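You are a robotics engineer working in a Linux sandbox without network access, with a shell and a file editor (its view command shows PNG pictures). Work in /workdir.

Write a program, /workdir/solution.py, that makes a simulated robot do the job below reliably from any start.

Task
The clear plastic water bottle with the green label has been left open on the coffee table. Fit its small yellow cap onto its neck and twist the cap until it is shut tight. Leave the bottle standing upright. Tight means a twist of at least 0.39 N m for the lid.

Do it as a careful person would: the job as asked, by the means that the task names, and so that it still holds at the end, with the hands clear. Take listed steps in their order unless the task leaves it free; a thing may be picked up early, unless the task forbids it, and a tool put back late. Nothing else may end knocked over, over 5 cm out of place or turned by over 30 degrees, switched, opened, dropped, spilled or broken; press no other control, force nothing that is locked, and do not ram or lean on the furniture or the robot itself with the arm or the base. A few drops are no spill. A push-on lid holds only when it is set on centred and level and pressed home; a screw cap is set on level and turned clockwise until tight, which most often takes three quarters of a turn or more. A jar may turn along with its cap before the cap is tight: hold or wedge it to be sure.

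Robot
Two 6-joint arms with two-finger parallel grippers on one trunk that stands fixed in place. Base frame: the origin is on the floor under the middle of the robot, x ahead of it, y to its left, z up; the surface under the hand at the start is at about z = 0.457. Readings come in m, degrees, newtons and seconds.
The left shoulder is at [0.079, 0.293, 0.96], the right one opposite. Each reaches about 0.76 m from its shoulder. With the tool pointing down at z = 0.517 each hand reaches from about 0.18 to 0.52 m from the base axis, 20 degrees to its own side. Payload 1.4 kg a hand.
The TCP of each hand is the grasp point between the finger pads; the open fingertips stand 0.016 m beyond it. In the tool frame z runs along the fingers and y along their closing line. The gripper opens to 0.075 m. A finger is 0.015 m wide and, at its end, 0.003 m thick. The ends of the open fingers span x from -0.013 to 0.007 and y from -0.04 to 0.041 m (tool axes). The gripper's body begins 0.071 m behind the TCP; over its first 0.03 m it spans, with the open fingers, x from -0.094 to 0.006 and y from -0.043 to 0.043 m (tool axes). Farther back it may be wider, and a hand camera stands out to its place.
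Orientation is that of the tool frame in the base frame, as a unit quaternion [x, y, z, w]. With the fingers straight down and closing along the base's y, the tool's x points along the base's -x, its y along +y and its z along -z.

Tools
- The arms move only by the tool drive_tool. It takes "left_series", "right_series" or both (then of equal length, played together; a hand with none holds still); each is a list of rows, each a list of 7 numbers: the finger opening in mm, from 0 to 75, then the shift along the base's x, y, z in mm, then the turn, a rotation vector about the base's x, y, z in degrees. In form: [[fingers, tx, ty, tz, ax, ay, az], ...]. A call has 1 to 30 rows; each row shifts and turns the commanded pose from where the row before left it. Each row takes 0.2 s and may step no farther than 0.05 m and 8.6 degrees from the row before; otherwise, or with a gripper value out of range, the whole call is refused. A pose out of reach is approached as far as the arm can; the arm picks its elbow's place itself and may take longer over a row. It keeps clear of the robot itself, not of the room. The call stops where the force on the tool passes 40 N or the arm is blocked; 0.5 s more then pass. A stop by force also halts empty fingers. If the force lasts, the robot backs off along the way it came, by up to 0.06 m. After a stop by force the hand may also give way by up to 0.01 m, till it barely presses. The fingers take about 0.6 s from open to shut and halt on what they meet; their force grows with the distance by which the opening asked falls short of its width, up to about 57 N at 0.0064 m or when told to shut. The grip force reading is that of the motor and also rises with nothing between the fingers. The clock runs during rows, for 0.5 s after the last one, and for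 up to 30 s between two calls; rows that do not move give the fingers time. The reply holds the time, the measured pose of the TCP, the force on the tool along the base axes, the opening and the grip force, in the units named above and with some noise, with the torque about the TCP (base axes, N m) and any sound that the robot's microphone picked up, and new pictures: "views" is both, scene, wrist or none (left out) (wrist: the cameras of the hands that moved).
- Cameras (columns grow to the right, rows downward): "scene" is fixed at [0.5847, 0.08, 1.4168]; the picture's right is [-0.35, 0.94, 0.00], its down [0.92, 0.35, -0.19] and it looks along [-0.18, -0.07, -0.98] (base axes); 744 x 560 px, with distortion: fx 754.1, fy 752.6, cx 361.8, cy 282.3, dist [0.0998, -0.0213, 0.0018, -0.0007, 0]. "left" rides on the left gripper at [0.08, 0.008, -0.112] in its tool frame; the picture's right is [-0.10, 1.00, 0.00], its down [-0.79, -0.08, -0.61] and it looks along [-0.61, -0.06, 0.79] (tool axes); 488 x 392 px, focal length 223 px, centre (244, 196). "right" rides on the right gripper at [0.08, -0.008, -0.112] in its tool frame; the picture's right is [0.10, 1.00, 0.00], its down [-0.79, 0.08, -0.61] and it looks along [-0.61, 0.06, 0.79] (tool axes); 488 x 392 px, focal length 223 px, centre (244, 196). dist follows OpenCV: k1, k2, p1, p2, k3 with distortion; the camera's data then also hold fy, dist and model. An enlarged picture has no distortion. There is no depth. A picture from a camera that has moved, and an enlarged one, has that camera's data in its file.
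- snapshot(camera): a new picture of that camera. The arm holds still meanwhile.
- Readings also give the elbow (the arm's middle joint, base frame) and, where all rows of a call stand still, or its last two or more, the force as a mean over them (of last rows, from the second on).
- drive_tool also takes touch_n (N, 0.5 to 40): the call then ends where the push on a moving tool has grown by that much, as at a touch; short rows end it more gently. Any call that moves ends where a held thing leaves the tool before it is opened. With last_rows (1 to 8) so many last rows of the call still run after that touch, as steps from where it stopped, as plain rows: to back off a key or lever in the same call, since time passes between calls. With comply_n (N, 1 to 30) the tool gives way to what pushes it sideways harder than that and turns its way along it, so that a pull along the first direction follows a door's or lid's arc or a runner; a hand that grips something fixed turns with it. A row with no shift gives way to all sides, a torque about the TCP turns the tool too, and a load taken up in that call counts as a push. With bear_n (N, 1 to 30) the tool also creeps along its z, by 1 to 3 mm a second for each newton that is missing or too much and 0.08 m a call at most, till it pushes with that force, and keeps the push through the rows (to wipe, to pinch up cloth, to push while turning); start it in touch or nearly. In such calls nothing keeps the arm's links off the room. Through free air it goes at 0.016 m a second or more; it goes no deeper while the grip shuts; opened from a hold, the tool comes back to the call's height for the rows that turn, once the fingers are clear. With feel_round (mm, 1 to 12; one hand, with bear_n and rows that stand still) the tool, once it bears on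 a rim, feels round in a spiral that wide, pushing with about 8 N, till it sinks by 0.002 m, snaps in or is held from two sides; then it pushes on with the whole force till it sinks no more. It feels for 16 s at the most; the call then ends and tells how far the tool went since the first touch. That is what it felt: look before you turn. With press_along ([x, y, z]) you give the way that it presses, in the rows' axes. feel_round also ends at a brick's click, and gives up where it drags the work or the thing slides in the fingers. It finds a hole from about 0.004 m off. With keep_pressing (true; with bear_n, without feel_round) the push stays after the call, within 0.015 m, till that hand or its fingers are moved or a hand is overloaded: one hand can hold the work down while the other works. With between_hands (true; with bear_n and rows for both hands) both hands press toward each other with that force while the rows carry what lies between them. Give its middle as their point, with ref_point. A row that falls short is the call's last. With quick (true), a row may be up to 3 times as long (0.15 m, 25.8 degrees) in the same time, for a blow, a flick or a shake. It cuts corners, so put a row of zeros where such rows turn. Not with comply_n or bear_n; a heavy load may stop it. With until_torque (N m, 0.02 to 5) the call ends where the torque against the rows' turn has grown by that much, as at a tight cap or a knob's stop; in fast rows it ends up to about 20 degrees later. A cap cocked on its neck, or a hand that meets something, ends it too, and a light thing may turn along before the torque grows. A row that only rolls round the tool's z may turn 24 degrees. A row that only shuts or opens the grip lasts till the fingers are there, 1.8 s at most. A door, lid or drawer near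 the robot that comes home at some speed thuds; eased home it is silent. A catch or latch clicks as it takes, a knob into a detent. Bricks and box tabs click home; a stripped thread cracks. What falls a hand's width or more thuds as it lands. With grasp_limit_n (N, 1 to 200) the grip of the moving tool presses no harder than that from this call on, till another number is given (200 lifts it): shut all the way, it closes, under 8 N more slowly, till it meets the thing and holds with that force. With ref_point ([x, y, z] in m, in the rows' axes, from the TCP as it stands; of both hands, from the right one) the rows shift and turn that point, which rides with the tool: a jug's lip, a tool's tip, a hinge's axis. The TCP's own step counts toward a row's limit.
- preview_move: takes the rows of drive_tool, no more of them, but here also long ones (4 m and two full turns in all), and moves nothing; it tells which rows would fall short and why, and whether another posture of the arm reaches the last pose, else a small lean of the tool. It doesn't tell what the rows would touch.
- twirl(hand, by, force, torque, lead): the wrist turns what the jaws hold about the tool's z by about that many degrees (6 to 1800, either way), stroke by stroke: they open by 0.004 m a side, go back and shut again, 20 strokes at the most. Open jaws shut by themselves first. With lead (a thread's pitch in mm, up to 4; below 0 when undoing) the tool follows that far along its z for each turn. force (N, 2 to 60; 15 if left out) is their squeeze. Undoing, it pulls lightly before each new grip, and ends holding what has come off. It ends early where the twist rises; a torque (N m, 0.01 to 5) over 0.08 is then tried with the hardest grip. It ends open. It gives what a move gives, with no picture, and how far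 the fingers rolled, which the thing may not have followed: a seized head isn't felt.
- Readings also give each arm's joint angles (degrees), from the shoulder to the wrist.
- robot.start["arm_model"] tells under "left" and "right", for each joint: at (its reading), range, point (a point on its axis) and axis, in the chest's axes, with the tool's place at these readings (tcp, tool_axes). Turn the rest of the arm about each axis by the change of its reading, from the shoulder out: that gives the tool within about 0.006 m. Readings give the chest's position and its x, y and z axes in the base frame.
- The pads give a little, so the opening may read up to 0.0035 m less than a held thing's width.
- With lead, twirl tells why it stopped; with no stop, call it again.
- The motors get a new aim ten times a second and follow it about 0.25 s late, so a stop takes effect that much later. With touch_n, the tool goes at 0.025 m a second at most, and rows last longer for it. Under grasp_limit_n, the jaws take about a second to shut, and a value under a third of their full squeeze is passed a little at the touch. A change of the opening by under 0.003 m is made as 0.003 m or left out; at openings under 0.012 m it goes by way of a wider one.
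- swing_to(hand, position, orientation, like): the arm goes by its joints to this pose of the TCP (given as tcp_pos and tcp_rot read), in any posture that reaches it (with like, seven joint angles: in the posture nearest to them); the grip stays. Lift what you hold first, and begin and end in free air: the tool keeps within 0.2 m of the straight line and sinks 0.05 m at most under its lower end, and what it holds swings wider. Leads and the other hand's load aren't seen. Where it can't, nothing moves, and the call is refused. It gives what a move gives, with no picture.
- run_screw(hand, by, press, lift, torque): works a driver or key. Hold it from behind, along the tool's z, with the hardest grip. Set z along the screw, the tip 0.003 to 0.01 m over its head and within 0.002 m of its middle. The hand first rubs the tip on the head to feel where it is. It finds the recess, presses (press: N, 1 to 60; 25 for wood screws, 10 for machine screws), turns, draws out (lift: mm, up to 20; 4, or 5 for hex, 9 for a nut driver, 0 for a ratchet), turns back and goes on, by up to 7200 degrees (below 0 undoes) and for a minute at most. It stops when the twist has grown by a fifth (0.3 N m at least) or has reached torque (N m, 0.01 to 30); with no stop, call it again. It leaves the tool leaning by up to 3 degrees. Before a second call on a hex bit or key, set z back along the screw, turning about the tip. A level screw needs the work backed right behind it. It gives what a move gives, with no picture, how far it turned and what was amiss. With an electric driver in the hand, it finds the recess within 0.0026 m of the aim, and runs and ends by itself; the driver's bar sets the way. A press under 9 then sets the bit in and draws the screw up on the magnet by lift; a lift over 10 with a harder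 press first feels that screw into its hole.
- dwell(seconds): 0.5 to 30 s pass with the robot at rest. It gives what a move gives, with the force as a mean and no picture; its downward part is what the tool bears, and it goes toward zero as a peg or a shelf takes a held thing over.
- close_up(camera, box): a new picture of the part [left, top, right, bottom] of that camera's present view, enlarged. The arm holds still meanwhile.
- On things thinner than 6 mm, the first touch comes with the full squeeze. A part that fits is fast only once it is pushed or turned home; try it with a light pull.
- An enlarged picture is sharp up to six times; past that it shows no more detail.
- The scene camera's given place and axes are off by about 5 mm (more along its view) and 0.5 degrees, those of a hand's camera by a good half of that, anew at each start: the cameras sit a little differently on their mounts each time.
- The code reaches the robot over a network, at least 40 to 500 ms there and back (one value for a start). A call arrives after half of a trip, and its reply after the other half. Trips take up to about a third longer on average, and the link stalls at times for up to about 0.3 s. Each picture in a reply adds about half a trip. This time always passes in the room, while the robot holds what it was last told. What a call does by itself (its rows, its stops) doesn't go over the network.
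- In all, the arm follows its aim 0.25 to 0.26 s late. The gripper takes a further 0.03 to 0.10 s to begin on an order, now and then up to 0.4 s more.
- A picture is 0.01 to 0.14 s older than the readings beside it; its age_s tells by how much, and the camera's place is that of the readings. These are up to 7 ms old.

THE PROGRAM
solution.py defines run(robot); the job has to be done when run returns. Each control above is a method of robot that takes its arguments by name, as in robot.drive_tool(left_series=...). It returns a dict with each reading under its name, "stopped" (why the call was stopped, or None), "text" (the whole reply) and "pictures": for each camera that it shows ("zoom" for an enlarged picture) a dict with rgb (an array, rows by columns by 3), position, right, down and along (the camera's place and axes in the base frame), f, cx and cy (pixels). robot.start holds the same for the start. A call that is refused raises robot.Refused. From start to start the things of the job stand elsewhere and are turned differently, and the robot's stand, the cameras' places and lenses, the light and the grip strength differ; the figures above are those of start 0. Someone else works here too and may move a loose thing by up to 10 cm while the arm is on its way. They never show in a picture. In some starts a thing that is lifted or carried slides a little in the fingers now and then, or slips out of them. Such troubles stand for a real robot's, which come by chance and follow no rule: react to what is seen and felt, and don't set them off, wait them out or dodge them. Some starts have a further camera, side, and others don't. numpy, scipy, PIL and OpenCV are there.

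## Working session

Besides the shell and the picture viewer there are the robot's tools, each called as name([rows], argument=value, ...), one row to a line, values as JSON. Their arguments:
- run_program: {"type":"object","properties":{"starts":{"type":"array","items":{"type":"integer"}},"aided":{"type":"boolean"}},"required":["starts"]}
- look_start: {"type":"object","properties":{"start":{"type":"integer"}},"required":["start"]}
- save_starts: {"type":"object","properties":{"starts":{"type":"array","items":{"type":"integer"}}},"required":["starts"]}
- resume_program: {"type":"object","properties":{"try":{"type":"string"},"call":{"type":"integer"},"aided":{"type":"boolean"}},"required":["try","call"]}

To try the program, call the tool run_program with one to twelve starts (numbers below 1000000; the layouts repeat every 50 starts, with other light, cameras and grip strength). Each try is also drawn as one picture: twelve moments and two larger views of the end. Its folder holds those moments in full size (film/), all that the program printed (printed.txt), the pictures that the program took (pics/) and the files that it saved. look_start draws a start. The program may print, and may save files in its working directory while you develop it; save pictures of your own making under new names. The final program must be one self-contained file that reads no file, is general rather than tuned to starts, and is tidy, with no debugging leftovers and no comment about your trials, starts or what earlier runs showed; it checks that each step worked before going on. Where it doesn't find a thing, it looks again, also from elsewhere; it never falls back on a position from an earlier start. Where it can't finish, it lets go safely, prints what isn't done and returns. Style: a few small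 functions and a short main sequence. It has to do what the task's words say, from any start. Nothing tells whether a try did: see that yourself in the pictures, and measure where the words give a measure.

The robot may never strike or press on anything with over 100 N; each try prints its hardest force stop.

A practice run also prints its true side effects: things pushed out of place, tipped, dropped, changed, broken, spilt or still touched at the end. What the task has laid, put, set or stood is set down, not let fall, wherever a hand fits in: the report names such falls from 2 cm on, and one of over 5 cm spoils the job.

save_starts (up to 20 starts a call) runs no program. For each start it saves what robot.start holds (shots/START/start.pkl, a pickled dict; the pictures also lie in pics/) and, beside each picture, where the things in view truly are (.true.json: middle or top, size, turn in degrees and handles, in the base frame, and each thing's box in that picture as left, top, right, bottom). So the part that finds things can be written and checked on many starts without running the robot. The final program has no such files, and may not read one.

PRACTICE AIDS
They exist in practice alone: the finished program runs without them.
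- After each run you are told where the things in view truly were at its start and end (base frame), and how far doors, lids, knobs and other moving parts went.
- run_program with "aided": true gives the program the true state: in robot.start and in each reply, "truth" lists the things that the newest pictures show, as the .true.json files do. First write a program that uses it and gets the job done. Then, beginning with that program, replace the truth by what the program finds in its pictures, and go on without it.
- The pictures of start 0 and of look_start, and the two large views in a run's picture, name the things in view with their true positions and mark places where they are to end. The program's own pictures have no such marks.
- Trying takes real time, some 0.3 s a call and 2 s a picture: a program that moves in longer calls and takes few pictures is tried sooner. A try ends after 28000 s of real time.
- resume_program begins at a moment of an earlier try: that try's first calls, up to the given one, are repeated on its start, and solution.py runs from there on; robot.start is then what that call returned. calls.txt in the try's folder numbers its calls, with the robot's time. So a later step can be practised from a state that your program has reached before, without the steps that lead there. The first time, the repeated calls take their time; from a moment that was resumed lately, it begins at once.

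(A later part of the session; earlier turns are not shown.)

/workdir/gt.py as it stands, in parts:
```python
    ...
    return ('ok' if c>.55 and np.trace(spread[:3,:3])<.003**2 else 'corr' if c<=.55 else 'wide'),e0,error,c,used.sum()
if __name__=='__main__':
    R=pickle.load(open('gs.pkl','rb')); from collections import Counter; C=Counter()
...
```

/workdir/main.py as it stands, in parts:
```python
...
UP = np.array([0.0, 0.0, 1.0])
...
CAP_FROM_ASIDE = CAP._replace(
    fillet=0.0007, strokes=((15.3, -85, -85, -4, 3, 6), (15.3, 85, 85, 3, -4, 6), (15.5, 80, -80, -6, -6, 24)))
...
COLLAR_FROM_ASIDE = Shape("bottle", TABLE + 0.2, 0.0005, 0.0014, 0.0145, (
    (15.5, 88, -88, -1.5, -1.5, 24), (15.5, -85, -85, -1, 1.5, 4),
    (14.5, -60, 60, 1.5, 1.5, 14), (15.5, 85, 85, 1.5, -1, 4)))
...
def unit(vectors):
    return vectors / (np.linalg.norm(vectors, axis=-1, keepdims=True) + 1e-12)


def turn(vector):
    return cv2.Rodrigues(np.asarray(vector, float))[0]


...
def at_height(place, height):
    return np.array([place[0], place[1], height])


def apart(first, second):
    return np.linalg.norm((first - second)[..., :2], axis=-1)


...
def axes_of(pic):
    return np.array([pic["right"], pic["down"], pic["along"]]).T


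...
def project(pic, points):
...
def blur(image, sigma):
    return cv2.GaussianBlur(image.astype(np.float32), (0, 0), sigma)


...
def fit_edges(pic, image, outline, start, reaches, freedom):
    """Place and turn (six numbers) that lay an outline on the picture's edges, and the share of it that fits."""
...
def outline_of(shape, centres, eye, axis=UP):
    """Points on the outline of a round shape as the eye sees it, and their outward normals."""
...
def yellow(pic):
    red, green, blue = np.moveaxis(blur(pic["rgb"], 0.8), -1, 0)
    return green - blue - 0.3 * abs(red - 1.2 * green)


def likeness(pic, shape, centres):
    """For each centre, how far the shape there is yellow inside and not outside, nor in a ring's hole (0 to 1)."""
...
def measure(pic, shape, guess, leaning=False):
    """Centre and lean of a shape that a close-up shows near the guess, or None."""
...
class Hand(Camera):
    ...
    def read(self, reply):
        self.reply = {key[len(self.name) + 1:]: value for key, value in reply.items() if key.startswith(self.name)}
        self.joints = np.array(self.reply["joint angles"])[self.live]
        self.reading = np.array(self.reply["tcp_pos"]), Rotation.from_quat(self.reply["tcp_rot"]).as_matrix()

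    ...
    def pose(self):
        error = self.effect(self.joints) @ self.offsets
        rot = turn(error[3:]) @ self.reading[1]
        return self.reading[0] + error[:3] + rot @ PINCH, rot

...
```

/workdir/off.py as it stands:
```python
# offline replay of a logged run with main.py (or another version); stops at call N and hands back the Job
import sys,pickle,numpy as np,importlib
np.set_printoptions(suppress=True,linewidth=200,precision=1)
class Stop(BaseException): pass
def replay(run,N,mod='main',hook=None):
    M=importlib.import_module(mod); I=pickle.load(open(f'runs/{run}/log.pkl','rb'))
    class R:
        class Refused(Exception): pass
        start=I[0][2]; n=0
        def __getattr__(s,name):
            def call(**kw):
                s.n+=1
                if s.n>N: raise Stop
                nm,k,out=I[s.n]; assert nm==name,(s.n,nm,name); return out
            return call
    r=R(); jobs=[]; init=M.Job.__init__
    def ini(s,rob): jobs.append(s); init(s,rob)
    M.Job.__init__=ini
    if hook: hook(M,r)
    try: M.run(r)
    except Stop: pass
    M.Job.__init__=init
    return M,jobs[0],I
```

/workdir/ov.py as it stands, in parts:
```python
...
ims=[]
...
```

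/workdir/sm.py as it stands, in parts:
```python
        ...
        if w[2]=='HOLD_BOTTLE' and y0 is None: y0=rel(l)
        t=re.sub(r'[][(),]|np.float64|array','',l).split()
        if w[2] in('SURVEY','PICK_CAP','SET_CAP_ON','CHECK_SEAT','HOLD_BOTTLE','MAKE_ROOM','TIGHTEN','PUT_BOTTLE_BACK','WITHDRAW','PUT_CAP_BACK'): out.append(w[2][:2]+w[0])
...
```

View /workdir/runs/038_start69/film.png

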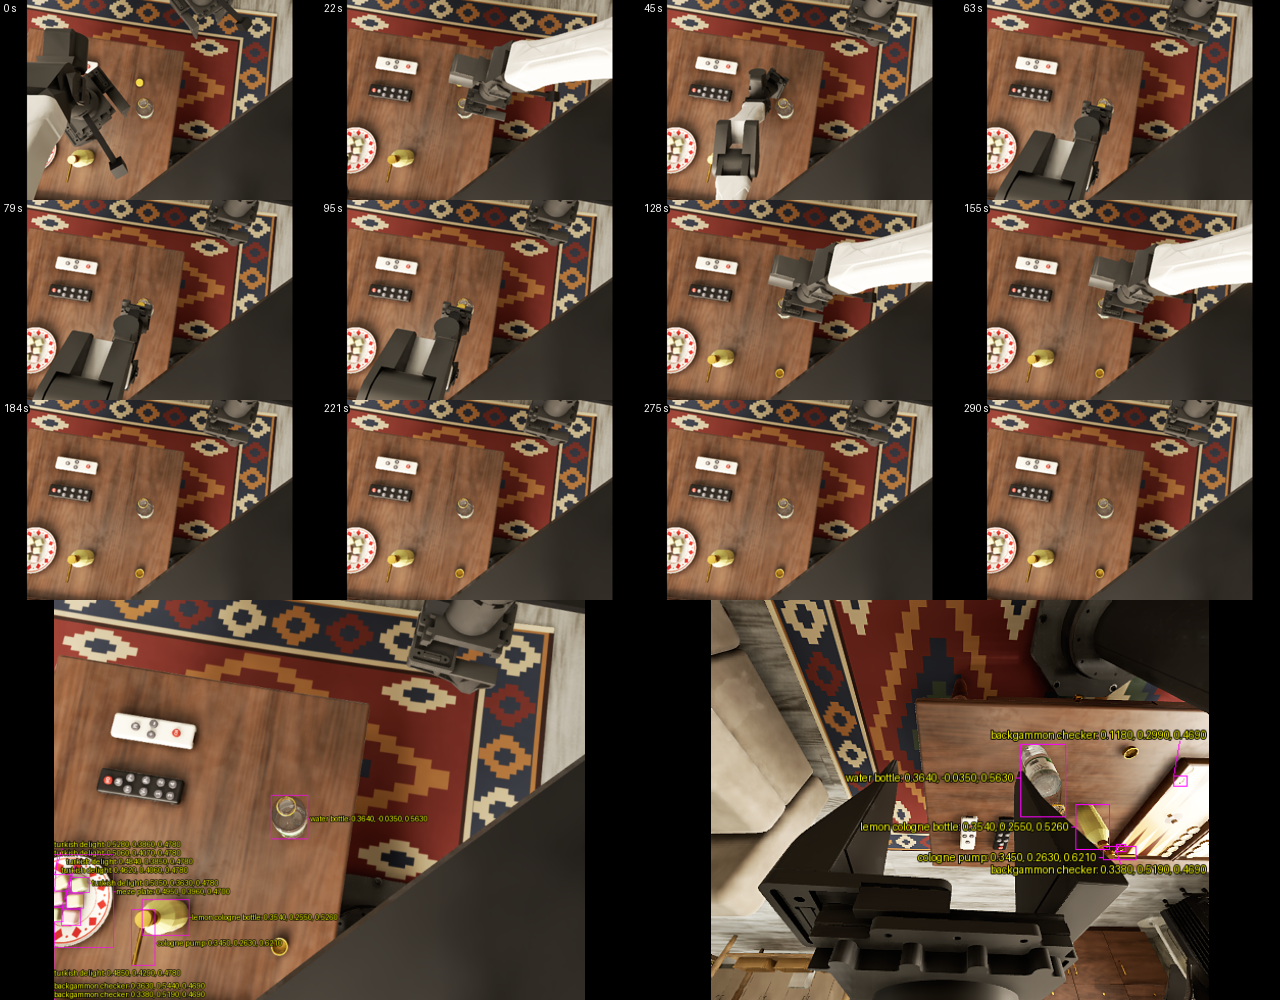

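```bash
cd /workdir; cat ov.py | head -30; cat > ow.py <<'EOF'
# overlay of fitted outlines on the close-ups of a logged run
import sys,cv2,numpy as np
from off import replay
run=sys.argv[1]; calls=list(map(int,sys.argv[3:])); ims={}
def hook(M,r):
    f=M.measure
    def m(pic,shape,guess,*a,**k):
        p=f(pic,shape,guess,*a,**k)
        if r.n in calls:
            im=ims.setdefault(r.n,cv2.resize(pic['rgb'][...,::-1].copy(),None,fx=2,fy=2,interpolation=cv2.INTER_CUBIC))
            if p is not None:
                for q in M.project(pic,M.outline_of(shape,p[:3],pic['position'],M.turn(p[3:])@M.UP)[0]): cv2.circle(im,tuple(int(v) for v in (q+.5)*2),2,(255,0,0) if shape.name=='cap' else (0,0,255),-1)
            cv2.putText(im,str(r.n),(5,25),0,.9,(0,255,0),2)
        return p
    M.measure=m
replay(run,max(calls),sys.argv[2],hook)
L=[cv2.resize(v,(640,514),interpolation=cv2.INTER_AREA) for v in ims.values()]
if len(L)%2: L.append(L[0]*0)
cv2.imwrite('m.png',np.vstack([np.hstack(L[i:i+2]) for i in range(0,len(L),2)]))
EOF
python3 ow.py 038_start69 main 34 38 46 88
```

```text
import pickle,sys
exec(open('main.py').read())
ims=[]
for a in sys.argv[1:]:
    r,n=a.split(':'); M=[m for m in pickle.load(open(f'runs/{r}/meas.pkl','rb')) if m['n']==int(n)]
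    for m in M:
        sh=globals()[m['shape']]; pic=m['pic']; p=measure(pic,sh,m['guess'],sh is CAP_FROM_ASIDE and m['guess'][2]>.6)
        if p is None: continue
        pts,_=outline_of(sh,p[:3],pic['position'],turn(p[3:])@UP); c=project(pic,p[:3]); k=520/(0.055*pic['f']/np.linalg.norm(p[:3]-pic['position']))
        A=np.array([[k,0,260-k*c[0]],[0,k,170-k*c[1]]]); im=cv2.warpAffine(pic['rgb'][...,::-1].copy(),A,(520,360),flags=cv2.INTER_CUBIC)
        for q in project(pic,pts): cv2.circle(im,tuple((A@np.r_[q,1]).round().astype(int)),2,(255,0,0),-1)
        ims.append(im[::-1,::-1])
while len(ims)%3: ims.append(0*ims[0])
cv2.imwrite('m.png',np.vstack([np.hstack(ims[i:i+3]) for i in range(0,len(ims),3)]))Traceback (most recent call last):
  File "/workdir/ow.py", line 16, in <module>
    replay(run,max(calls),sys.argv[2],hook)
    ~~~~~~^^^^^^^^^^^^^^^^^^^^^^^^^^^^^^^^^
  File "/workdir/off.py", line 20, in replay
    try: M.run(r)
         ~~~~~^^^
  File "/workdir/main.py", line 914, in run
    done = works(job.close_bottle)
  File "/workdir/main.py", line 905, in works
    step()
    ~~~~^^
  File "/workdir/main.py", line 862, in close_bottle
    self.pick_cap(places[CAP], places[COLLAR])
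    ~~~~~~~~~~~~~^^^^^^^^^^^^^^^^^^^^^^^^^^^^^
  File "/workdir/main.py", line 765, in pick_cap
    hand, heading, tilt = self.plan_pick(cap, neck)
                          ~~~~~~~~~~~~~~^^^^^^^^^^^
  File "/workdir/main.py", line 757, in plan_pick
    plans[hand] = choose(hand, ways_to_pick(hand, cap, neck, self.swerve))
                  ~~~~~~^^^^^^^^^^^^^^^^^^^^^^^^^^^^^^^^^^^^^^^^^^^^^^^^^^
  File "/workdir/main.py", line 509, in choose
    best = min(best, (cost + hand.shortfall(poses), plan))
                             ~~~~~~~~~~~~~~^^^^^^^
  File "/workdir/main.py", line 403, in shortfall
    preview = self.robot.preview_move(**self.series(aims))["text"]
              ~~~~~~~~~~~~~~~~~~~~~~~^^^^^^^^^^^^^^^^^^^^^
  File "/workdir/off.py", line 14, in call
    nm,k,out=I[s.n]; assert nm==name,(s.n,nm,name); return out
                            ^^^^^^^^
AssertionError: (12, 'drive_tool', 'preview_move')
```

View /workdir/m.png

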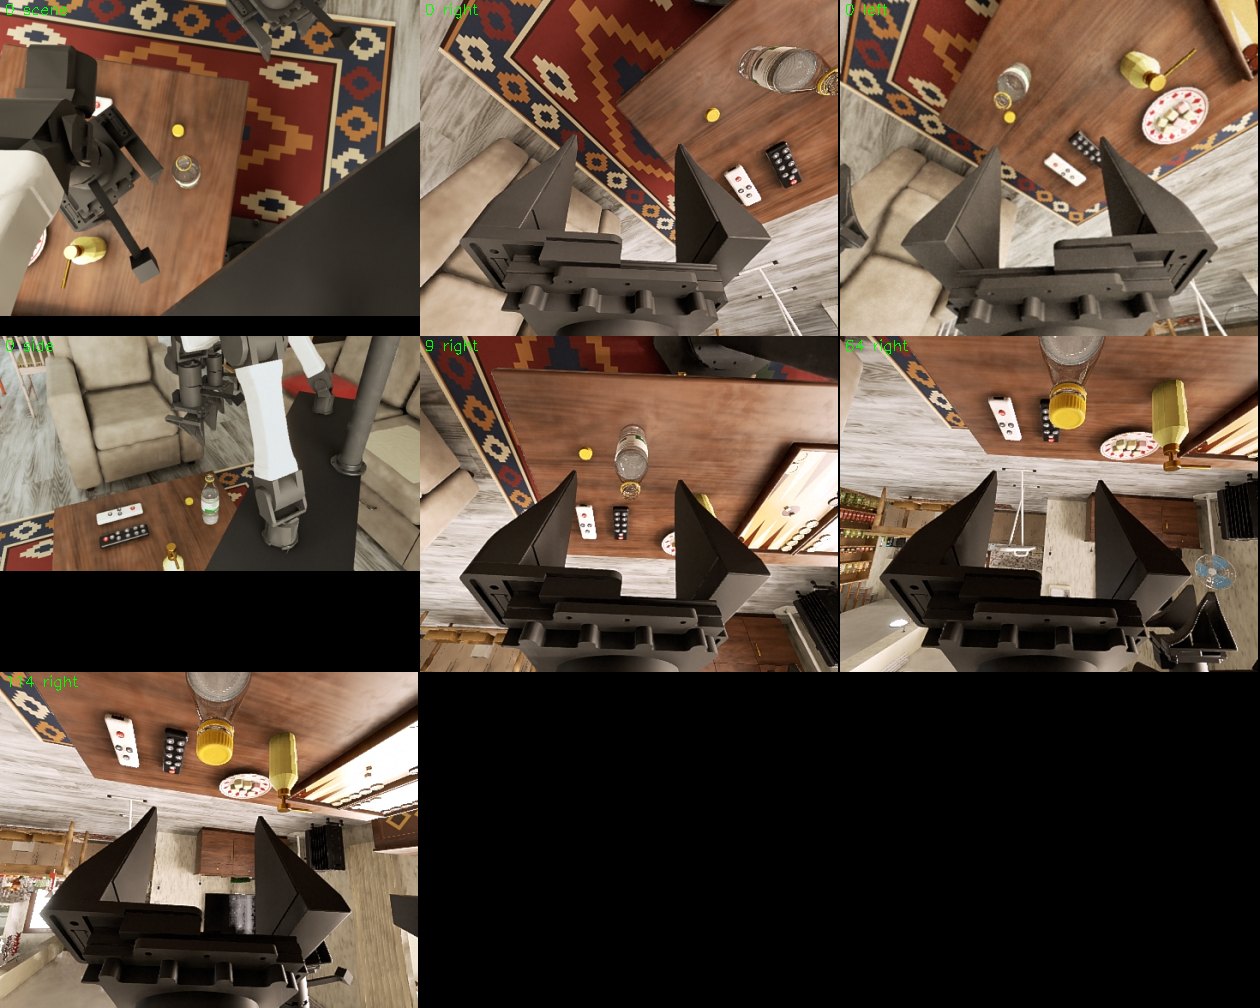

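```bash
cd /workdir; sed -i "s/    if hook: hook(M,r)/    if hook: hook(M,r)\n    if 'choose right inf' in open(f'runs\/{run}\/notes.txt').read() and not hasattr(M,'wp0'): M.wp0=M.ways_to_pick\n    if hasattr(M,'wp0'): lf='choose right inf' in open(f'runs\/{run}\/notes.txt').read(); M.ways_to_pick=lambda h,*a:M.wp0(h,*a) if h.name=='left' or not lf else []/" off.py; python3 ow.py 038_start69 main 34 38 46 88
```

```text
(no output)
```

View /workdir/m.png

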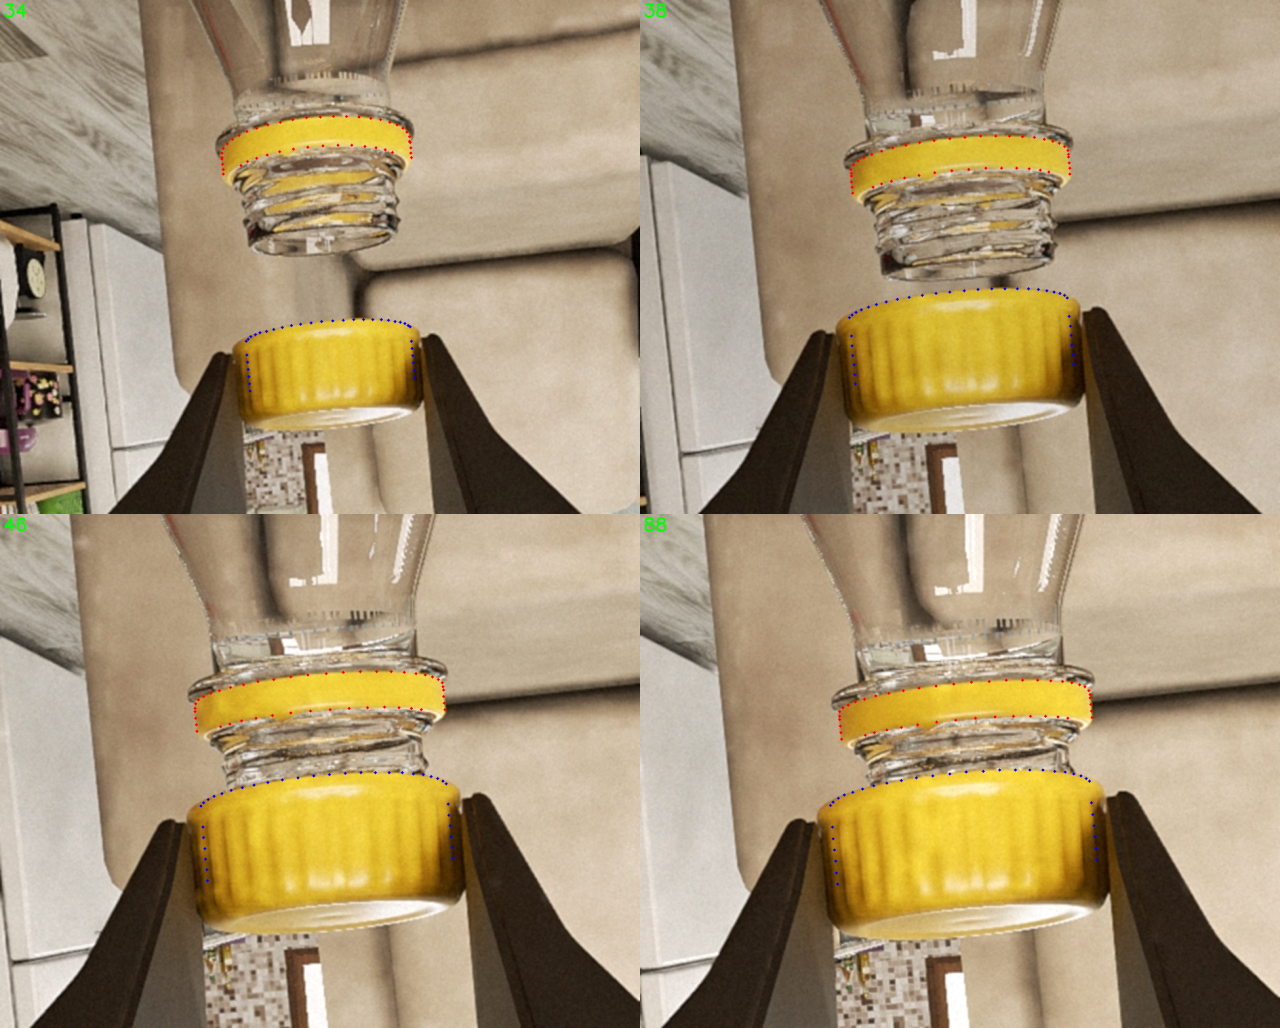

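```bash
cd /workdir; cat > hs.py <<'EOF'
# held-cap close-ups of aided runs, with the true offset of cap to collar
import glob,pickle,numpy as np
from scipy.spatial.transform import Rotation
import main as M
out=[]
for d in sorted(glob.glob('runs/0[123]*')):
    try: I=pickle.load(open(d+'/log.pkl','rb'))
    except Exception: continue
    if 'arm_model' not in I[0][2]: continue
    st=dict(I[0][2]); things={}; got=[]; pics=[]
    for n,(nm,kw,o) in enumerate(I):
        st.update({k:v for k,v in o.items() if k.startswith(('left_','right_'))})
        fresh={t['name']:t for t in o.get('truth') or []}; things.update(fresh)
        if nm=='close_up' and kw['camera']!='scene' and 'lid' in fresh and 'water bottle' in things:
            h=kw['camera']; lid=np.array(fresh['lid']['centre']); b=things['water bottle']; col=np.array(b['centre'])+[0,0,.094]
            if .026<st[h+'_width']<.037 and .668<lid[2]<.71 and M.apart(lid,col)<.03 and b['tilt']==0:
                pic=o['pictures']['zoom']; f=I[0][2]; r0=Rotation.from_quat(f[h+'_tcp_rot']).as_matrix(); p0=f['pictures'][h]
                mt,mr=r0.T@(p0['position']-np.array(f[h+'_tcp_pos'])),r0.T@M.axes_of(p0)
                rot=M.axes_of(pic)@mr.T; pinch=pic['position']-rot@mt+rot@M.PINCH
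                if 35<np.degrees(np.arccos(-rot[2,2]))<70: got.append(dict(run=d[5:],n=n,pic=pic,pinch=pinch,rot=rot,rel=lid-col,tilt=fresh['lid']['tilt']))
    if got: out+=[got[i] for i in sorted(set(np.linspace(0,len(got)-1,4).round().astype(int)))]
pickle.dump(out,open('hs.pkl','wb')); print(len(out),len({o['run'] for o in out}),len({o['run'].split('start')[1] for o in out}))
EOF
python3 hs.py; cat > hp.py <<'EOF'
import pickle,numpy as np,cv2
from main import *
H=pickle.load(open('hs.pkl','rb')); runs=sorted({h['run'] for h in H}); last={r.split('start')[1]:r for r in runs}
sel=[[h for h in H if h['run']==r][1:2] or [h for h in H if h['run']==r] for r in list(last.values())]
ims=[]
for h in [s[0] for s in sel]:
    pic=h['pic']; p=measure(pic,CAP_FROM_ASIDE,h['pinch'],True); c=project(pic,h['pinch'] if p is None else p[:3]); k=200/(0.045*pic['f']/np.linalg.norm(h['pinch']-pic['position']))
    im=cv2.warpAffine(pic['rgb'][...,::-1].copy(),np.array([[k,0,100-k*c[0]],[0,k,55-k*c[1]]]),(200,110),flags=cv2.INTER_AREA)[::-1,::-1].copy()
    cv2.putText(im,h['run'].replace('_start',':'),(2,12),0,.4,(0,255,0),1); ims.append(im)
while len(ims)%7: ims.append(0*ims[0])
cv2.imwrite('m.png',np.vstack([np.hstack(ims[i:i+7]) for i in range(0,len(ims),7)]))
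EOF
python3 hp.py
```

```text
200 50 36
```

View /workdir/m.png

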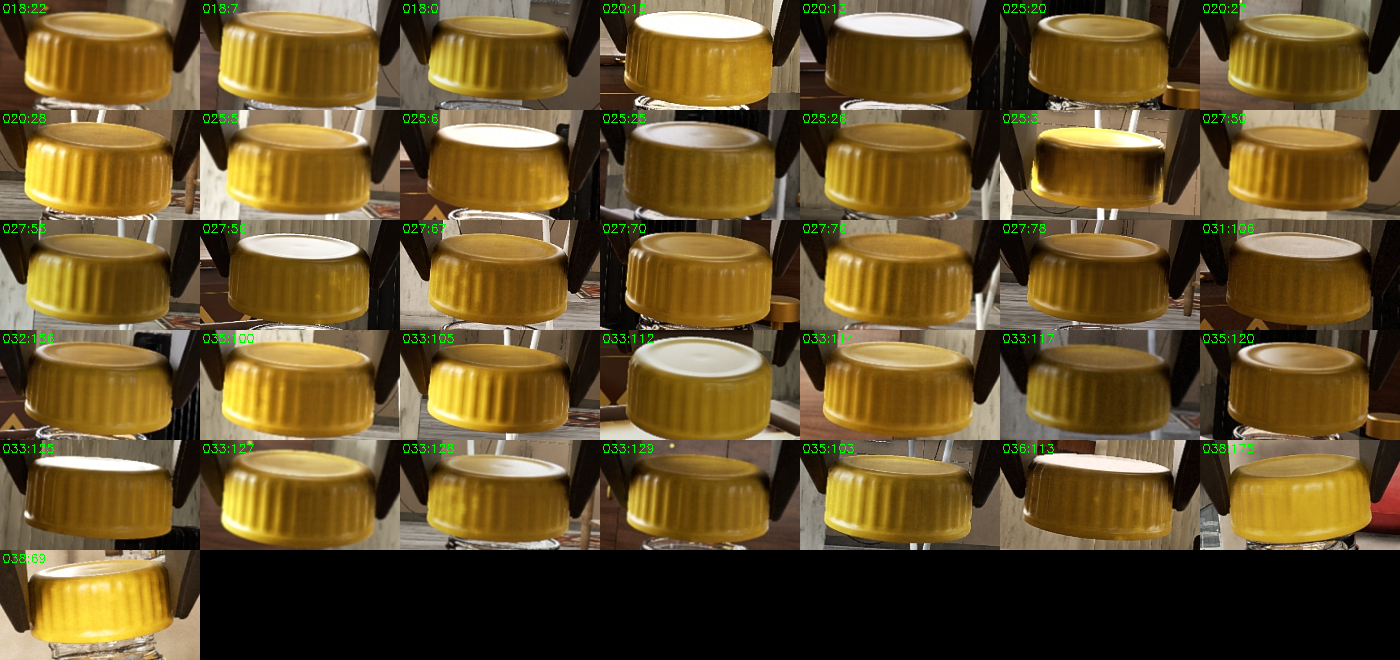

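```bash
cd /workdir; cat > hq.py <<'EOF'
import pickle,numpy as np,cv2,sys
from main import *
np.set_printoptions(suppress=True,linewidth=200,precision=1)
H=pickle.load(open('hs.pkl','rb'))
def meas(pic,shape,guess,leaning,img,start=None):
    if start is None:
        centres = guess + np.mgrid[-10:11, -10:11].reshape(2, -1).T / 1000 @ axes_of(pic).T[:2]
        scores=likeness(pic, shape, centres); start=centres[scores > scores.max() - 0.03].mean(0)
    pixel=np.linalg.norm(guess - pic["position"]) / pic["f"]
    return (*fit_edges(pic, img(pic), lambda pose: outline_of(shape, pose[:3], pic["position"], turn(pose[3:]) @ UP), np.r_[start, 0, 0, 0],
        np.maximum([0.003, 0.003, 0.002, 0.0015, 0.001, 0.001], 3 * pixel), [0.02] * 3 + [0.2 if leaning else 1e-6] * 3),start)
G=lambda p:blur(p['rgb'][...,1],.8)
def lg(p,k):
    r,g,b=np.moveaxis(blur(p['rgb'],.8),-1,0); return np.log(g+k)-np.log(b+k)
def lr(p,k):
    r,g,b=np.moveaxis(blur(p['rgb'],.8),-1,0); return np.log((g+r)/2+k)-np.log(b+k)
V={'yellow':yellow,'pur30':lambda p:yellow(p)/(G(p)+30),'pur10':lambda p:yellow(p)/(G(p)+10),'pur80':lambda p:yellow(p)/(G(p)+80),'lg20':lambda p:lg(p,20),'lr30':lambda p:lr(p,30),'log3':lambda p:np.log(blur(p['rgb'],.8)+20)}
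if __name__=='__main__':
    E={k:[] for k in V}
    for h in H:
        pic=h['pic']; fw=unit(at_height(h['rot'][:,2],0)); M=np.array([fw,np.cross(UP,fw),UP])
        c0,_,s1=meas(pic,CAP_FROM_ASIDE,h['pinch'],True,yellow); n0,qn,s2=meas(pic,COLLAR_FROM_ASIDE,s1-h['rel'],False,yellow)
        h['s1'],h['n0'],h['s2']=s1,n0,s2
        for k,f in V.items():
            c,q,_=meas(pic,CAP_FROM_ASIDE,h['pinch'],True,f,s1); n,q2,_=meas(pic,COLLAR_FROM_ASIDE,s1-h['rel'],False,f,s2)
            E[k].append(np.r_[1000*M@((c-n0)[:3]-h['rel']),q,1000*M@((c-n)[:3]-h['rel']),q2,np.degrees(np.linalg.norm(c[3:5]))-h['tilt']])
    pickle.dump(H,open('hs.pkl','wb'))
    for k,e in E.items():
        e=np.array(e); print(k,'capOnly x',np.percentile(e[:,0],[0,2,10,50,90,98,100]),'z',np.percentile(e[:,2],[2,50,98]),'q',100*np.percentile(e[:,3],[0,10,50]),'| both x',np.percentile(e[:,4],[0,2,10,50,90,98,100]),'q',100*np.percentile(e[:,7],[0,10,50]))
    pickle.dump(E,open('hq.pkl','wb'))
    for k in ('yellow','pur30'):
        e=np.array(E[k])[:,0]; print(k,[(H[i]['run'].replace('_start',':'),H[i]['n'],round(e[i],1)) for i in np.argsort(-abs(e-np.median(e)))[:14]])
EOF
python3 hq.py | sed 's/np.float64//g'
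```

```text
yellow capOnly x [-4.9 -3.6 -2.3  0.1  1.7 16.9 24.8] z [-2.6  1.1  2.4] q [56.  75.  83.6] | both x [-4.9 -3.6 -2.3  0.1  1.7 16.9 24.8] q [32.5 57.6 77.4]
pur30 capOnly x [-12.5  -5.5  -4.3  -1.    1.5   5.2  22.5] z [-0.5  1.2  3.2] q [57.5 75.8 83.5] | both x [-12.5  -8.2  -4.9  -1.1   1.2   3.6  22.1] q [35.1 56.7 72.9]
pur10 capOnly x [-14.   -6.9  -5.   -1.3   2.    7.4  22.3] z [-1.2  1.2  3.6] q [58.5 73.  81.2] | both x [-14.   -9.3  -6.   -1.4   1.7   4.4  21.1] q [32.3 55.8 71.7]
pur80 capOnly x [-5.9 -4.5 -3.5 -0.6  1.4  8.2 23.5] z [-0.6  1.2  2.7] q [65.5 78.2 84.8] | both x [-7.6 -6.5 -3.7 -0.5  1.5  7.4 22.8] q [33.8 56.7 75.1]
lg20 capOnly x [-6.4 -4.5 -3.2  0.7  4.9 10.5 23.9] z [-1.8  0.8  3.4] q [53.8 70.2 80.2] | both x [-13.  -10.8  -7.3  -1.5   2.5   7.3  25.8] q [31.7 52.8 69.3]
lr30 capOnly x [-5.  -4.  -3.1  0.6  3.5 11.5 24. ] z [-1.2  0.8  3.5] q [52.8 70.  80.4] | both x [-12.4  -9.4  -6.2  -1.2   1.8   4.3  25.2] q [34.1 55.5 69.7]
log3 capOnly x [-17.8 -11.8  -3.8  -0.7   1.6   9.4  24. ] z [-7.1  1.2  3.2] q [38.9 52.1 68.8] | both x [-16.5 -11.4  -2.5   1.1   8.5  13.8  19.8] q [31.9 43.1 53.7]
yellow [('025:3', 90, (24.8)), ('038:69', 34, (22.3)), ('038:69', 48, (22.3)), ('038:69', 70, (21.7)), ('038:69', 88, (16.8)), ('037:69', 48, (12.9)), ('038:175', 44, (10.3)), ('037:175', 44, (8.7)), ('037:69', 44, (6.2)), ('033:128', 38, (-4.9)), ('037:69', 56, (4.5)), ('020:28', 40, (-4.2)), ('020:28', 44, (-4.0)), ('033:128', 44, (-3.7))]
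pur30 [('025:3', 90, (22.5)), ('037:69', 48, (10.9)), ('025:3', 54, (-12.5)), ('025:3', 78, (-11.8)), ('038:175', 44, (8.9)), ('037:175', 44, (7.8)), ('038:69', 48, (5.2)), ('037:69', 44, (4.6)), ('033:128', 38, (-6.6)), ('038:69', 34, (4.4)), ('038:69', 70, (4.0)), ('033:127', 35, (-5.6)), ('020:28', 40, (-5.5)), ('015:22', 48, (-5.4))]
```

```bash
cd /workdir; cat > hr.py <<'EOF'
from hq import *
sel=[h for h in H if (h['run'],h['n']) in {('025_start3',90),('025_start3',54),('037_start69',48),('038_start175',44),('038_start69',48),('033_start128',38)}]
ims=[]
for h in sel:
    pic=h['pic']; c=project(pic,h['s1']-h['rel']/2); k=460/(0.05*pic['f']/np.linalg.norm(h['pinch']-pic['position'])); A=np.array([[k,0,230-k*c[0]],[0,k,200-k*c[1]]])
    im=cv2.warpAffine(pic['rgb'][...,::-1].copy(),A,(460,400),flags=cv2.INTER_CUBIC)
    for f,col in ((yellow,(255,0,0)),(V['pur30'],(0,255,0))):
        for sh,st,le in ((CAP_FROM_ASIDE,h['s1'],True),(COLLAR_FROM_ASIDE,h['s2'],False)):
            p,q,_=meas(pic,sh,st,le,f,st); print(h['run'],h['n'],sh.name,'dist %.1f q%.2f'%(1000*np.linalg.norm(p[:3]-pic['position']),q),end=' | ')
            for u in project(pic,outline_of(sh,p[:3],pic['position'],turn(p[3:])@UP)[0]): cv2.circle(im,tuple((A@np.r_[u,1]).round().astype(int)),2 if f is yellow else 1,col,-1)
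    print('pinch %.1f'%(1000*np.linalg.norm(h['pinch']-pic['position'])))
    im=im[::-1,::-1].copy(); cv2.putText(im,f"{h['run']} {h['n']}",(2,16),0,.6,(0,255,0),1); ims.append(im)
cv2.imwrite('m.png',np.vstack([np.hstack(ims[i:i+3]) for i in range(0,len(ims),3)]))
EOF
python3 hr.py | sed 's/0[0-9][0-9]_start//g'
```

```text
3 54 cap dist 157.5 q0.73 | 3 54 bottle dist 157.0 q0.82 | 3 54 cap dist 143.6 q0.70 | 3 54 bottle dist 157.0 q0.73 | pinch 146.1
3 90 cap dist 160.0 q0.71 | 3 90 bottle dist 137.5 q0.47 | 3 90 cap dist 157.6 q0.66 | 3 90 bottle dist 137.9 q0.47 | pinch 146.1
128 38 cap dist 148.5 q0.82 | 128 38 bottle dist 161.5 q0.62 | 128 38 cap dist 146.8 q0.87 | 128 38 bottle dist 163.0 q0.57 | pinch 146.5
69 48 cap dist 147.4 q0.74 | 69 48 bottle dist 142.6 q0.65 | 69 48 cap dist 145.4 q0.79 | 69 48 bottle dist 152.6 q0.64 | pinch 146.2
175 44 cap dist 150.3 q0.85 | 175 44 bottle dist 142.3 q0.64 | 175 44 cap dist 148.9 q0.84 | 175 44 bottle dist 142.1 q0.68 | pinch 146.8
69 48 cap dist 163.3 q0.73 | 69 48 bottle dist 157.7 q0.61 | 69 48 cap dist 145.9 q0.71 | 69 48 bottle dist 163.1 q0.58 | pinch 146.2
```

View /workdir/m.png

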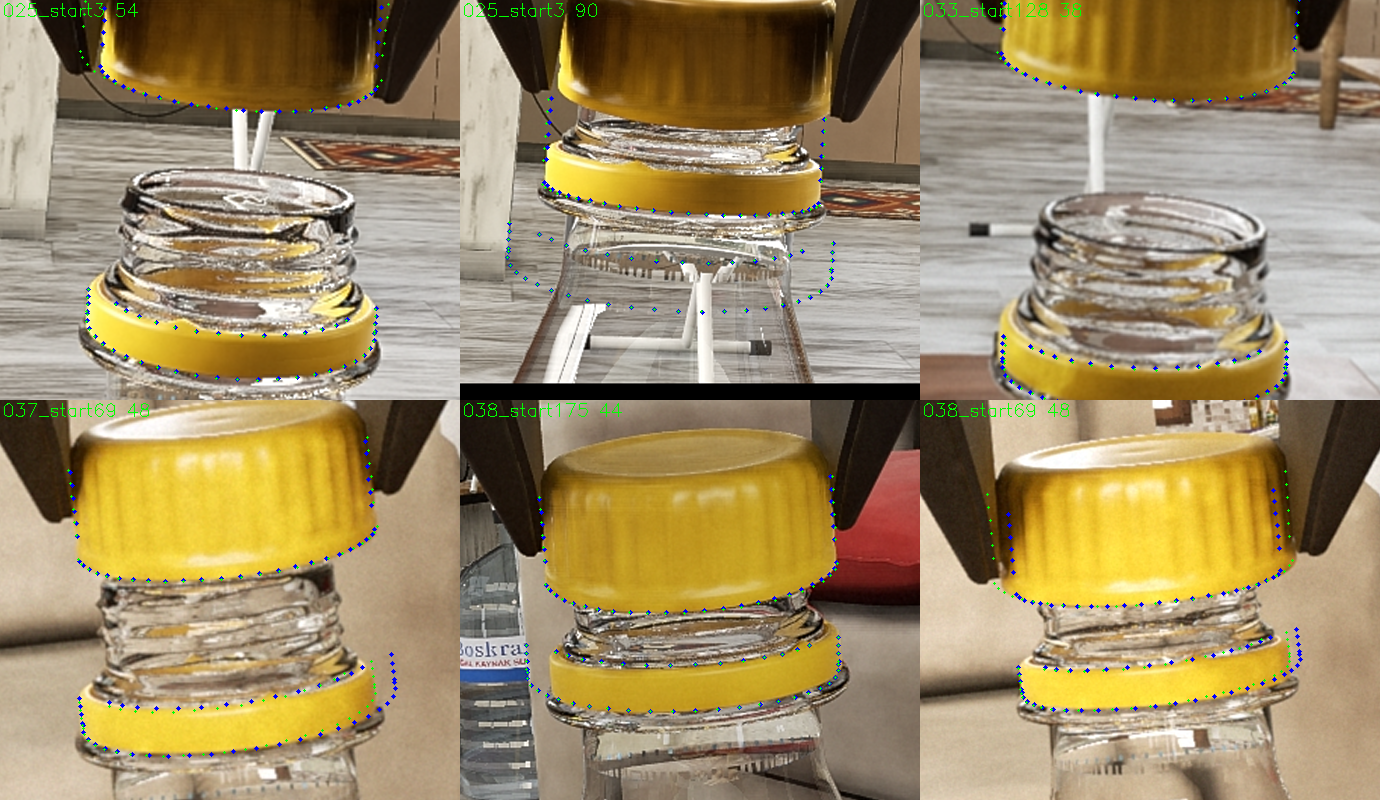

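```bash
cd /workdir; cat > ht.py <<'EOF'
from hq import *
sel=[[h for h in H if h['run']==r][1] for r in ('038_start69','025_start3','031_start106','036_start113','033_start117','020_start13')]
rows=[]
for h in sel:
    pic=h['pic']; c=project(pic,h['s1']); k=340/(0.046*pic['f']/np.linalg.norm(h['pinch']-pic['position'])); A=np.array([[k,0,170-k*c[0]],[0,k,80-k*c[1]]])
    w=lambda im:cv2.warpAffine(im,A,(340,160),flags=cv2.INTER_CUBIC)[::-1,::-1]
    row=[w(pic['rgb'][...,::-1].copy())]
    for f in (yellow,V['pur80'],V['pur30']):
        im=w(f(pic).astype(np.float32)); im=(255*(im/np.percentile(im,97)).clip(0,1)).astype(np.uint8); row.append(cv2.applyColorMap(im,cv2.COLORMAP_TURBO))
    rows.append(np.hstack(row))
cv2.imwrite('m.png',np.vstack(rows))
EOF
python3 ht.py
```

```text
(no output)
```

View /workdir/m.png

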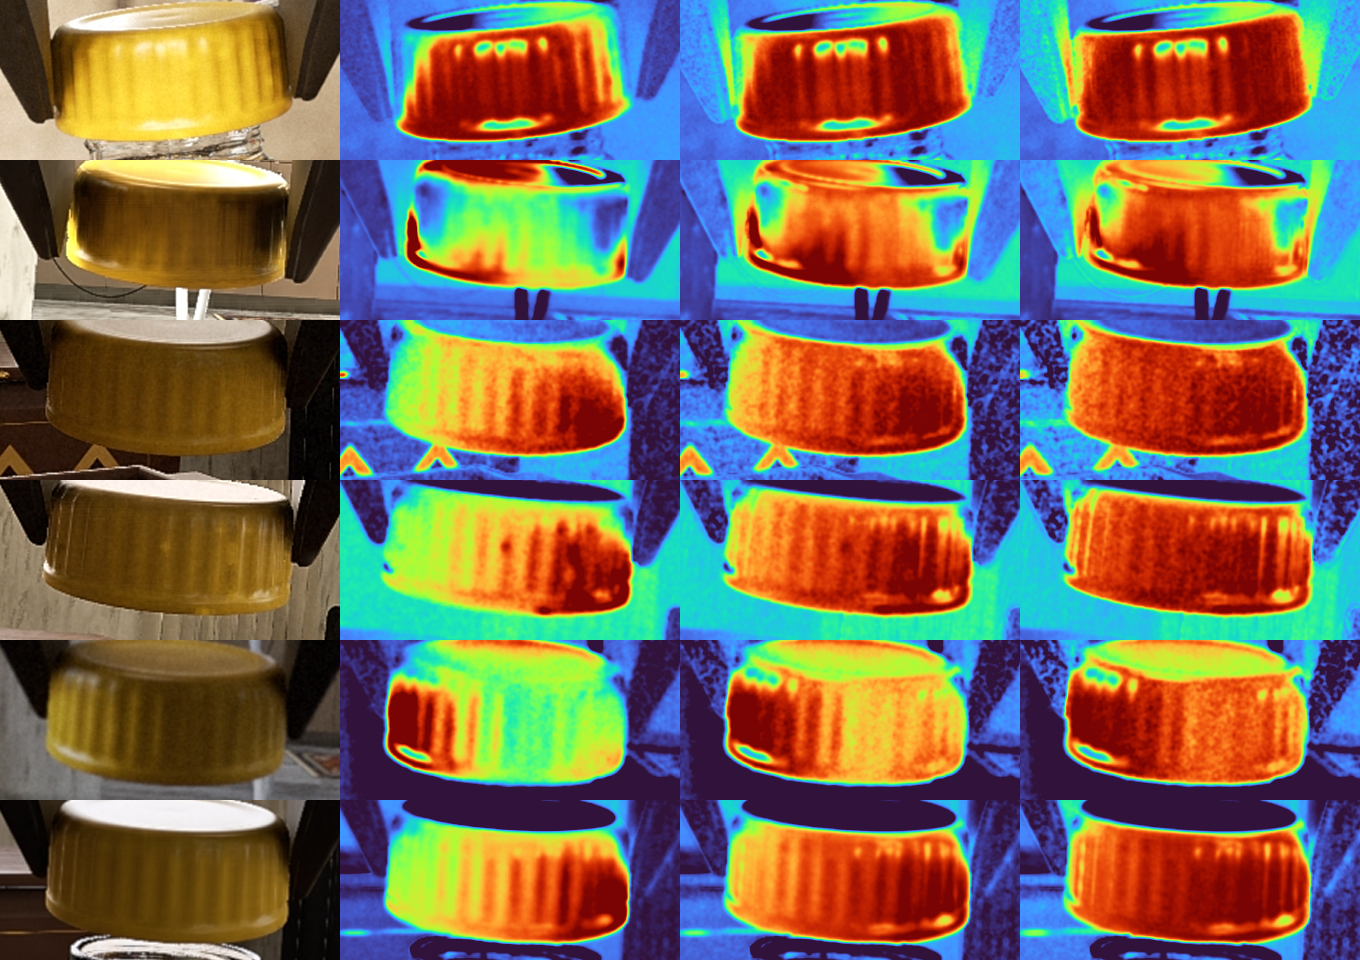

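```bash
cd /workdir; cat > hu.py <<'EOF'
from hq import *
import os
if 'n1' not in H[0]:
    for h in H:
        n,q,_=meas(h['pic'],COLLAR_FROM_ASIDE,h['s2'],True,yellow,h['s2']); n,q,_=meas(h['pic'],COLLAR_FROM_ASIDE,n[:3],True,yellow,n[:3]); h['n1'],h['qn']=n,q
    pickle.dump(H,open('hs.pkl','wb'))
H=[h for h in H if (h['run'],h['n'])!=('025_start3',90) and h['qn']>.62]; print(len(H))
SK=(15.5, 80, -80, -6, -6, 24)
def sh(r,lo,hi,n=6,sk=SK): return CAP_FROM_ASIDE._replace(strokes=((r,-85,-85,lo,hi,n),(r,85,85,hi,lo,n),sk))
S={'old':CAP_FROM_ASIDE,'-5..0':sh(15.3,-5,0),'-5..-2':sh(15.3,-5,-2),'-5.5..-3':sh(15.3,-5.5,-3),'-5.8..-4.5':sh(15.5,-5.8,-4.5)}
V['pur150']=lambda p:yellow(p)/(G(p)+150)
for sn,s in S.items():
  for k in ('yellow','pur150','pur80'):
    E=[]
    for h in H:
        pic=h['pic']; fw=unit(at_height(h['rot'][:,2],0)); M=np.array([fw,np.cross(UP,fw),UP])
        c,q,_=meas(pic,s,h['s1'],True,V[k],h['s1']); E.append(np.r_[1000*M@((c-h['n1'])[:3]-h['rel']),q,np.degrees(np.linalg.norm((c-h['n1'])[3:5]))-h['tilt']])
    e=np.array(E); x=e[:,0]-np.median(e[:,0])
    print('%-10s %-7s'%(sn,k),'med %.1f'%np.median(e[:,0]),'x',np.percentile(x,[0,2,10,90,98,100]),'sd %.2f'%x.std(),'q',100*np.percentile(e[:,3],[0,10,50]),'lean',np.percentile(e[:,4],[5,50,95]),[H[i]['run'].replace('_start',':') for i in np.argsort(-abs(x))[:3]],flush=True)
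EOF
python3 hu.py
```

```text
199
old        yellow  med 0.1 x [-3.5 -3.2 -2.   1.3  4.1 21.2] sd 2.81 q [56.  75.1 83.6] lean [-1.2  0.2  1.5] ['038:69', '038:69', '038:69']
old        pur150  med -0.4 x [-3.7 -3.3 -2.2  1.6  3.5 13.3] sd 2.20 q [71.1 78.1 84.8] lean [-1.6  0.1  1.8] ['038:69', '038:69', '038:69']
old        pur80   med -0.7 x [-3.9 -3.4 -2.4  1.8  2.5  8.9] sd 1.70 q [65.5 78.2 84.8] lean [-1.5  0.   2.2] ['038:69', '038:69', '033:127']
-5..0      yellow  med -0.3 x [-3.5 -3.  -2.   1.4  3.8 17.4] sd 2.47 q [58.1 78.9 86.9] lean [-1.   0.4  1.7] ['038:69', '038:69', '038:69']
-5..0      pur150  med -0.8 x [-4.1 -3.3 -2.4  1.7  3.3 12.3] sd 2.17 q [68.7 81.3 87.4] lean [-1.4  0.3  2. ] ['038:69', '038:69', '038:69']
-5..0      pur80   med -0.9 x [-4.3 -3.6 -2.6  1.9  3.   8.6] sd 1.81 q [59.7 80.6 86.5] lean [-1.1  0.2  2.4] ['038:69', '038:69', '038:69']
-5..-2     yellow  med -0.5 x [-3.8 -3.  -2.   1.6  5.2 14.4] sd 2.37 q [57.9 81.  87.3] lean [-0.9  0.5  2. ] ['038:69', '038:69', '038:69']
-5..-2     pur150  med -0.8 x [-4.7 -3.9 -2.3  1.6  5.5 11.3] sd 2.16 q [66.3 81.1 87.4] lean [-1.3  0.3  2.3] ['038:69', '038:69', '038:69']
-5..-2     pur80   med -1.0 x [-5.  -4.  -2.5  2.   5.5  9.2] sd 2.06 q [62.5 80.4 86.5] lean [-1.4  0.2  2.9] ['038:69', '038:69', '038:69']
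-5.5..-3   yellow  med -0.5 x [-3.5 -3.  -2.1  1.9 11.9 15.6] sd 2.58 q [48.4 78.6 87. ] lean [-1.1  0.5  1.9] ['036:113', '038:69', '038:69']
-5.5..-3   pur150  med -0.7 x [-8.  -4.  -2.4  1.9  5.8  9.7] sd 2.21 q [67.3 80.  87.2] lean [-1.4  0.2  2.2] ['038:69', '038:69', '038:69']
-5.5..-3   pur80   med -0.8 x [-9.3 -4.9 -2.4  2.2  5.8  8.1] sd 2.25 q [62.9 79.6 85.9] lean [-1.4  0.1  2.9] ['025:3', '025:3', '038:69']
-5.8..-4.5 yellow  med 0.9 x [-27.6  -4.   -2.1   2.3   6.6  11.7] sd 3.06 q [53.5 78.7 87.5] lean [-1.7 -0.3  1. ] ['025:3', '033:129', '033:129']
-5.8..-4.5 pur150  med 0.9 x [-29.8  -6.8  -2.8   3.3   6.7  11.6] sd 4.37 q [66.7 78.  87.3] lean [-2.  -0.5  1.3] ['025:3', '025:3', '025:3']
-5.8..-4.5 pur80   med 0.9 x [-29.8  -7.1  -3.    3.9   7.2  15.9] sd 4.18 q [66.8 76.5 86.1] lean [-2.8 -0.6  1.4] ['025:3', '025:3', '020:20']
```

```bash
cd /workdir; cat > hv.py <<'EOF'
import re,glob,numpy as np
np.set_printoptions(suppress=True,linewidth=200,precision=1)
for d in sorted(glob.glob('runs/02[5-9]*')+glob.glob('runs/03*')):
    try: L=open(d+'/notes.txt').read().split('\n')
    except: continue
    rows=[];g=None;c=None
    for l in L:
        if 'measure cap ok' in l and not rows: c=np.array(list(map(float,re.search(r'ok \[(.*?)\]',l)[1].split())))
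        if 'grip (0, 20)' in l and not rows: g=np.array(list(map(float,re.search(r'(?:left|right) \[(.*?)\]',l)[1].split())))
        if 'CHECK_SEAT' in l or 'PRINT' in l and rows: break
        m=re.search(r'rel (\S+) (\S+) (\S+) .*T (\S+) (\S+) (\S+) t(\d+).* ld (\S+) (\S+) (\S+)',l)
        if m: rows.append(list(map(float,m.groups())))
    if len(rows)>2:
        r=np.array(rows); dep=r[:,7:10]@[-.52,0,.85]; print(d[5:].replace('_start',':').ljust(8),'pick gap %.1f dz %.1f'%(np.linalg.norm((c-g)[:2]),(g-c)[2]),'depth',dep[[0,1,2,-1]],'err',np.percentile(r[:,0]-r[:,3],[0,50,100]),'tilt',r[[0,-2],6])
EOF
python3 hv.py
```

```text
027:50   pick gap 0.6 dz 3.6 depth [1.2 0.5 0.1 0.3] err [-1.1 -0.2  0. ] tilt [7. 8.]
027:55   pick gap 1.6 dz 2.4 depth [1.2 1.4 1.5 1.5] err [-0.6 -0.1  0.8] tilt [7. 9.]
027:56   pick gap 1.1 dz 3.1 depth [-0.1 -0.2  0.  -0.1] err [-1.7 -0.2  0.9] tilt [7. 9.]
027:67   pick gap 0.8 dz 2.8 depth [1.  1.3 1.2 1.4] err [-0.1  0.1  0.5] tilt [7. 7.]
027:70   pick gap 1.9 dz 5.1 depth [-0.7 -1.1 -1.3 -1.5] err [-4.  -0.6  0.7] tilt [7. 7.]
027:76   pick gap 1.4 dz 3.2 depth [-0.6 -1.  -1.3 -1.4] err [-0.3 -0.1  0.2] tilt [8. 8.]
027:78   pick gap 0.8 dz 0.9 depth [0.2 0.7 1.1 1.3] err [1.  1.5 1.8] tilt [7. 8.]
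031:106  pick gap 1.3 dz 1.0 depth [1.1 1.4 1.8 2.3] err [-1.   0.6  2.8] tilt [ 7. 10.]
032:156  pick gap 1.5 dz 1.8 depth [0.8 0.6 0.6 0.9] err [-0.9  0.3  2.2] tilt [7. 8.]
033:100  pick gap 0.6 dz 1.1 depth [0.5 0.5 0.5 0.7] err [-1.1 -0.3  0.1] tilt [7. 9.]
033:105  pick gap 0.6 dz 2.3 depth [1.1 0.8 0.6 0.9] err [-1.1  0.4  0.6] tilt [7. 7.]
033:112  pick gap 0.3 dz 3.3 depth [0.6 2.8 3.5 4.3] err [-0.5  0.   0.6] tilt [13.  9.]
033:114  pick gap 0.5 dz 2.6 depth [0.8 0.7 1.1 0.5] err [-1.2 -0.5  0.7] tilt [7. 8.]
033:117  pick gap 2.2 dz 1.5 depth [1.1 0.6 0.4 1.1] err [-0.5 -0.2  0.6] tilt [7. 8.]
033:120  pick gap 1.2 dz 1.9 depth [0.4 0.3 0.1 0.5] err [-0.3  0.2  0.8] tilt [8. 8.]
033:125  pick gap 2.2 dz 2.0 depth [-1.6 -1.8 -1.9 -2. ] err [-0.4  1.1  2. ] tilt [ 2. 10.]
033:127  pick gap 1.6 dz 1.9 depth [-0.9 -1.3 -1.6 -0.6] err [-1.3 -0.2  0.5] tilt [7. 8.]
033:128  pick gap 1.2 dz 1.6 depth [1.  0.8 1.  1. ] err [-0.6  0.1  0.3] tilt [8. 9.]
033:129  pick gap 0.8 dz 1.5 depth [ 0.  -0.7 -1.  -1.1] err [0.1 1.  1.3] tilt [7. 8.]
035:100  pick gap 0.9 dz 1.1 depth [0.8 1.2 1.4 1.8] err [-1.1  0.   0.4] tilt [8. 9.]
035:103  pick gap 1.8 dz 3.0 depth [-1.  -1.2 -1.3 -1.4] err [-0.6 -0.2  0.2] tilt [7. 9.]
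035:113  pick gap 1.5 dz 1.1 depth [1.5 2.4 3.1 3.7] err [1.  1.3 1.9] tilt [5. 6.]
035:120  pick gap 1.2 dz 2.3 depth [0.3 0.7 1.  1.4] err [-0.2  0.7  1.4] tilt [8. 9.]
036:113  pick gap 0.8 dz 3.0 depth [1.5 1.9 2.7 2.7] err [0.9 1.5 3.3] tilt [ 5. 10.]
037:175  pick gap 2.1 dz 2.0 depth [-0.5 -0.3 -0.2 -0.3] err [-0.4  0.1  1.1] tilt [8. 8.]
037:69   pick gap 3.0 dz 4.4 depth [3.5 5.2 6.5 8.6] err [1.2 2.1 3.7] tilt [8. 9.]
038:175  pick gap 0.5 dz 1.5 depth [0.1 0.8 1.3 1.3] err [-0.6 -0.4  0.1] tilt [8. 8.]
038:69   pick gap 8.2 dz 0.7 depth [ 7.  17.1 22.8 25.7] err [11.8 15.8 20.8] tilt [8. 8.]
```

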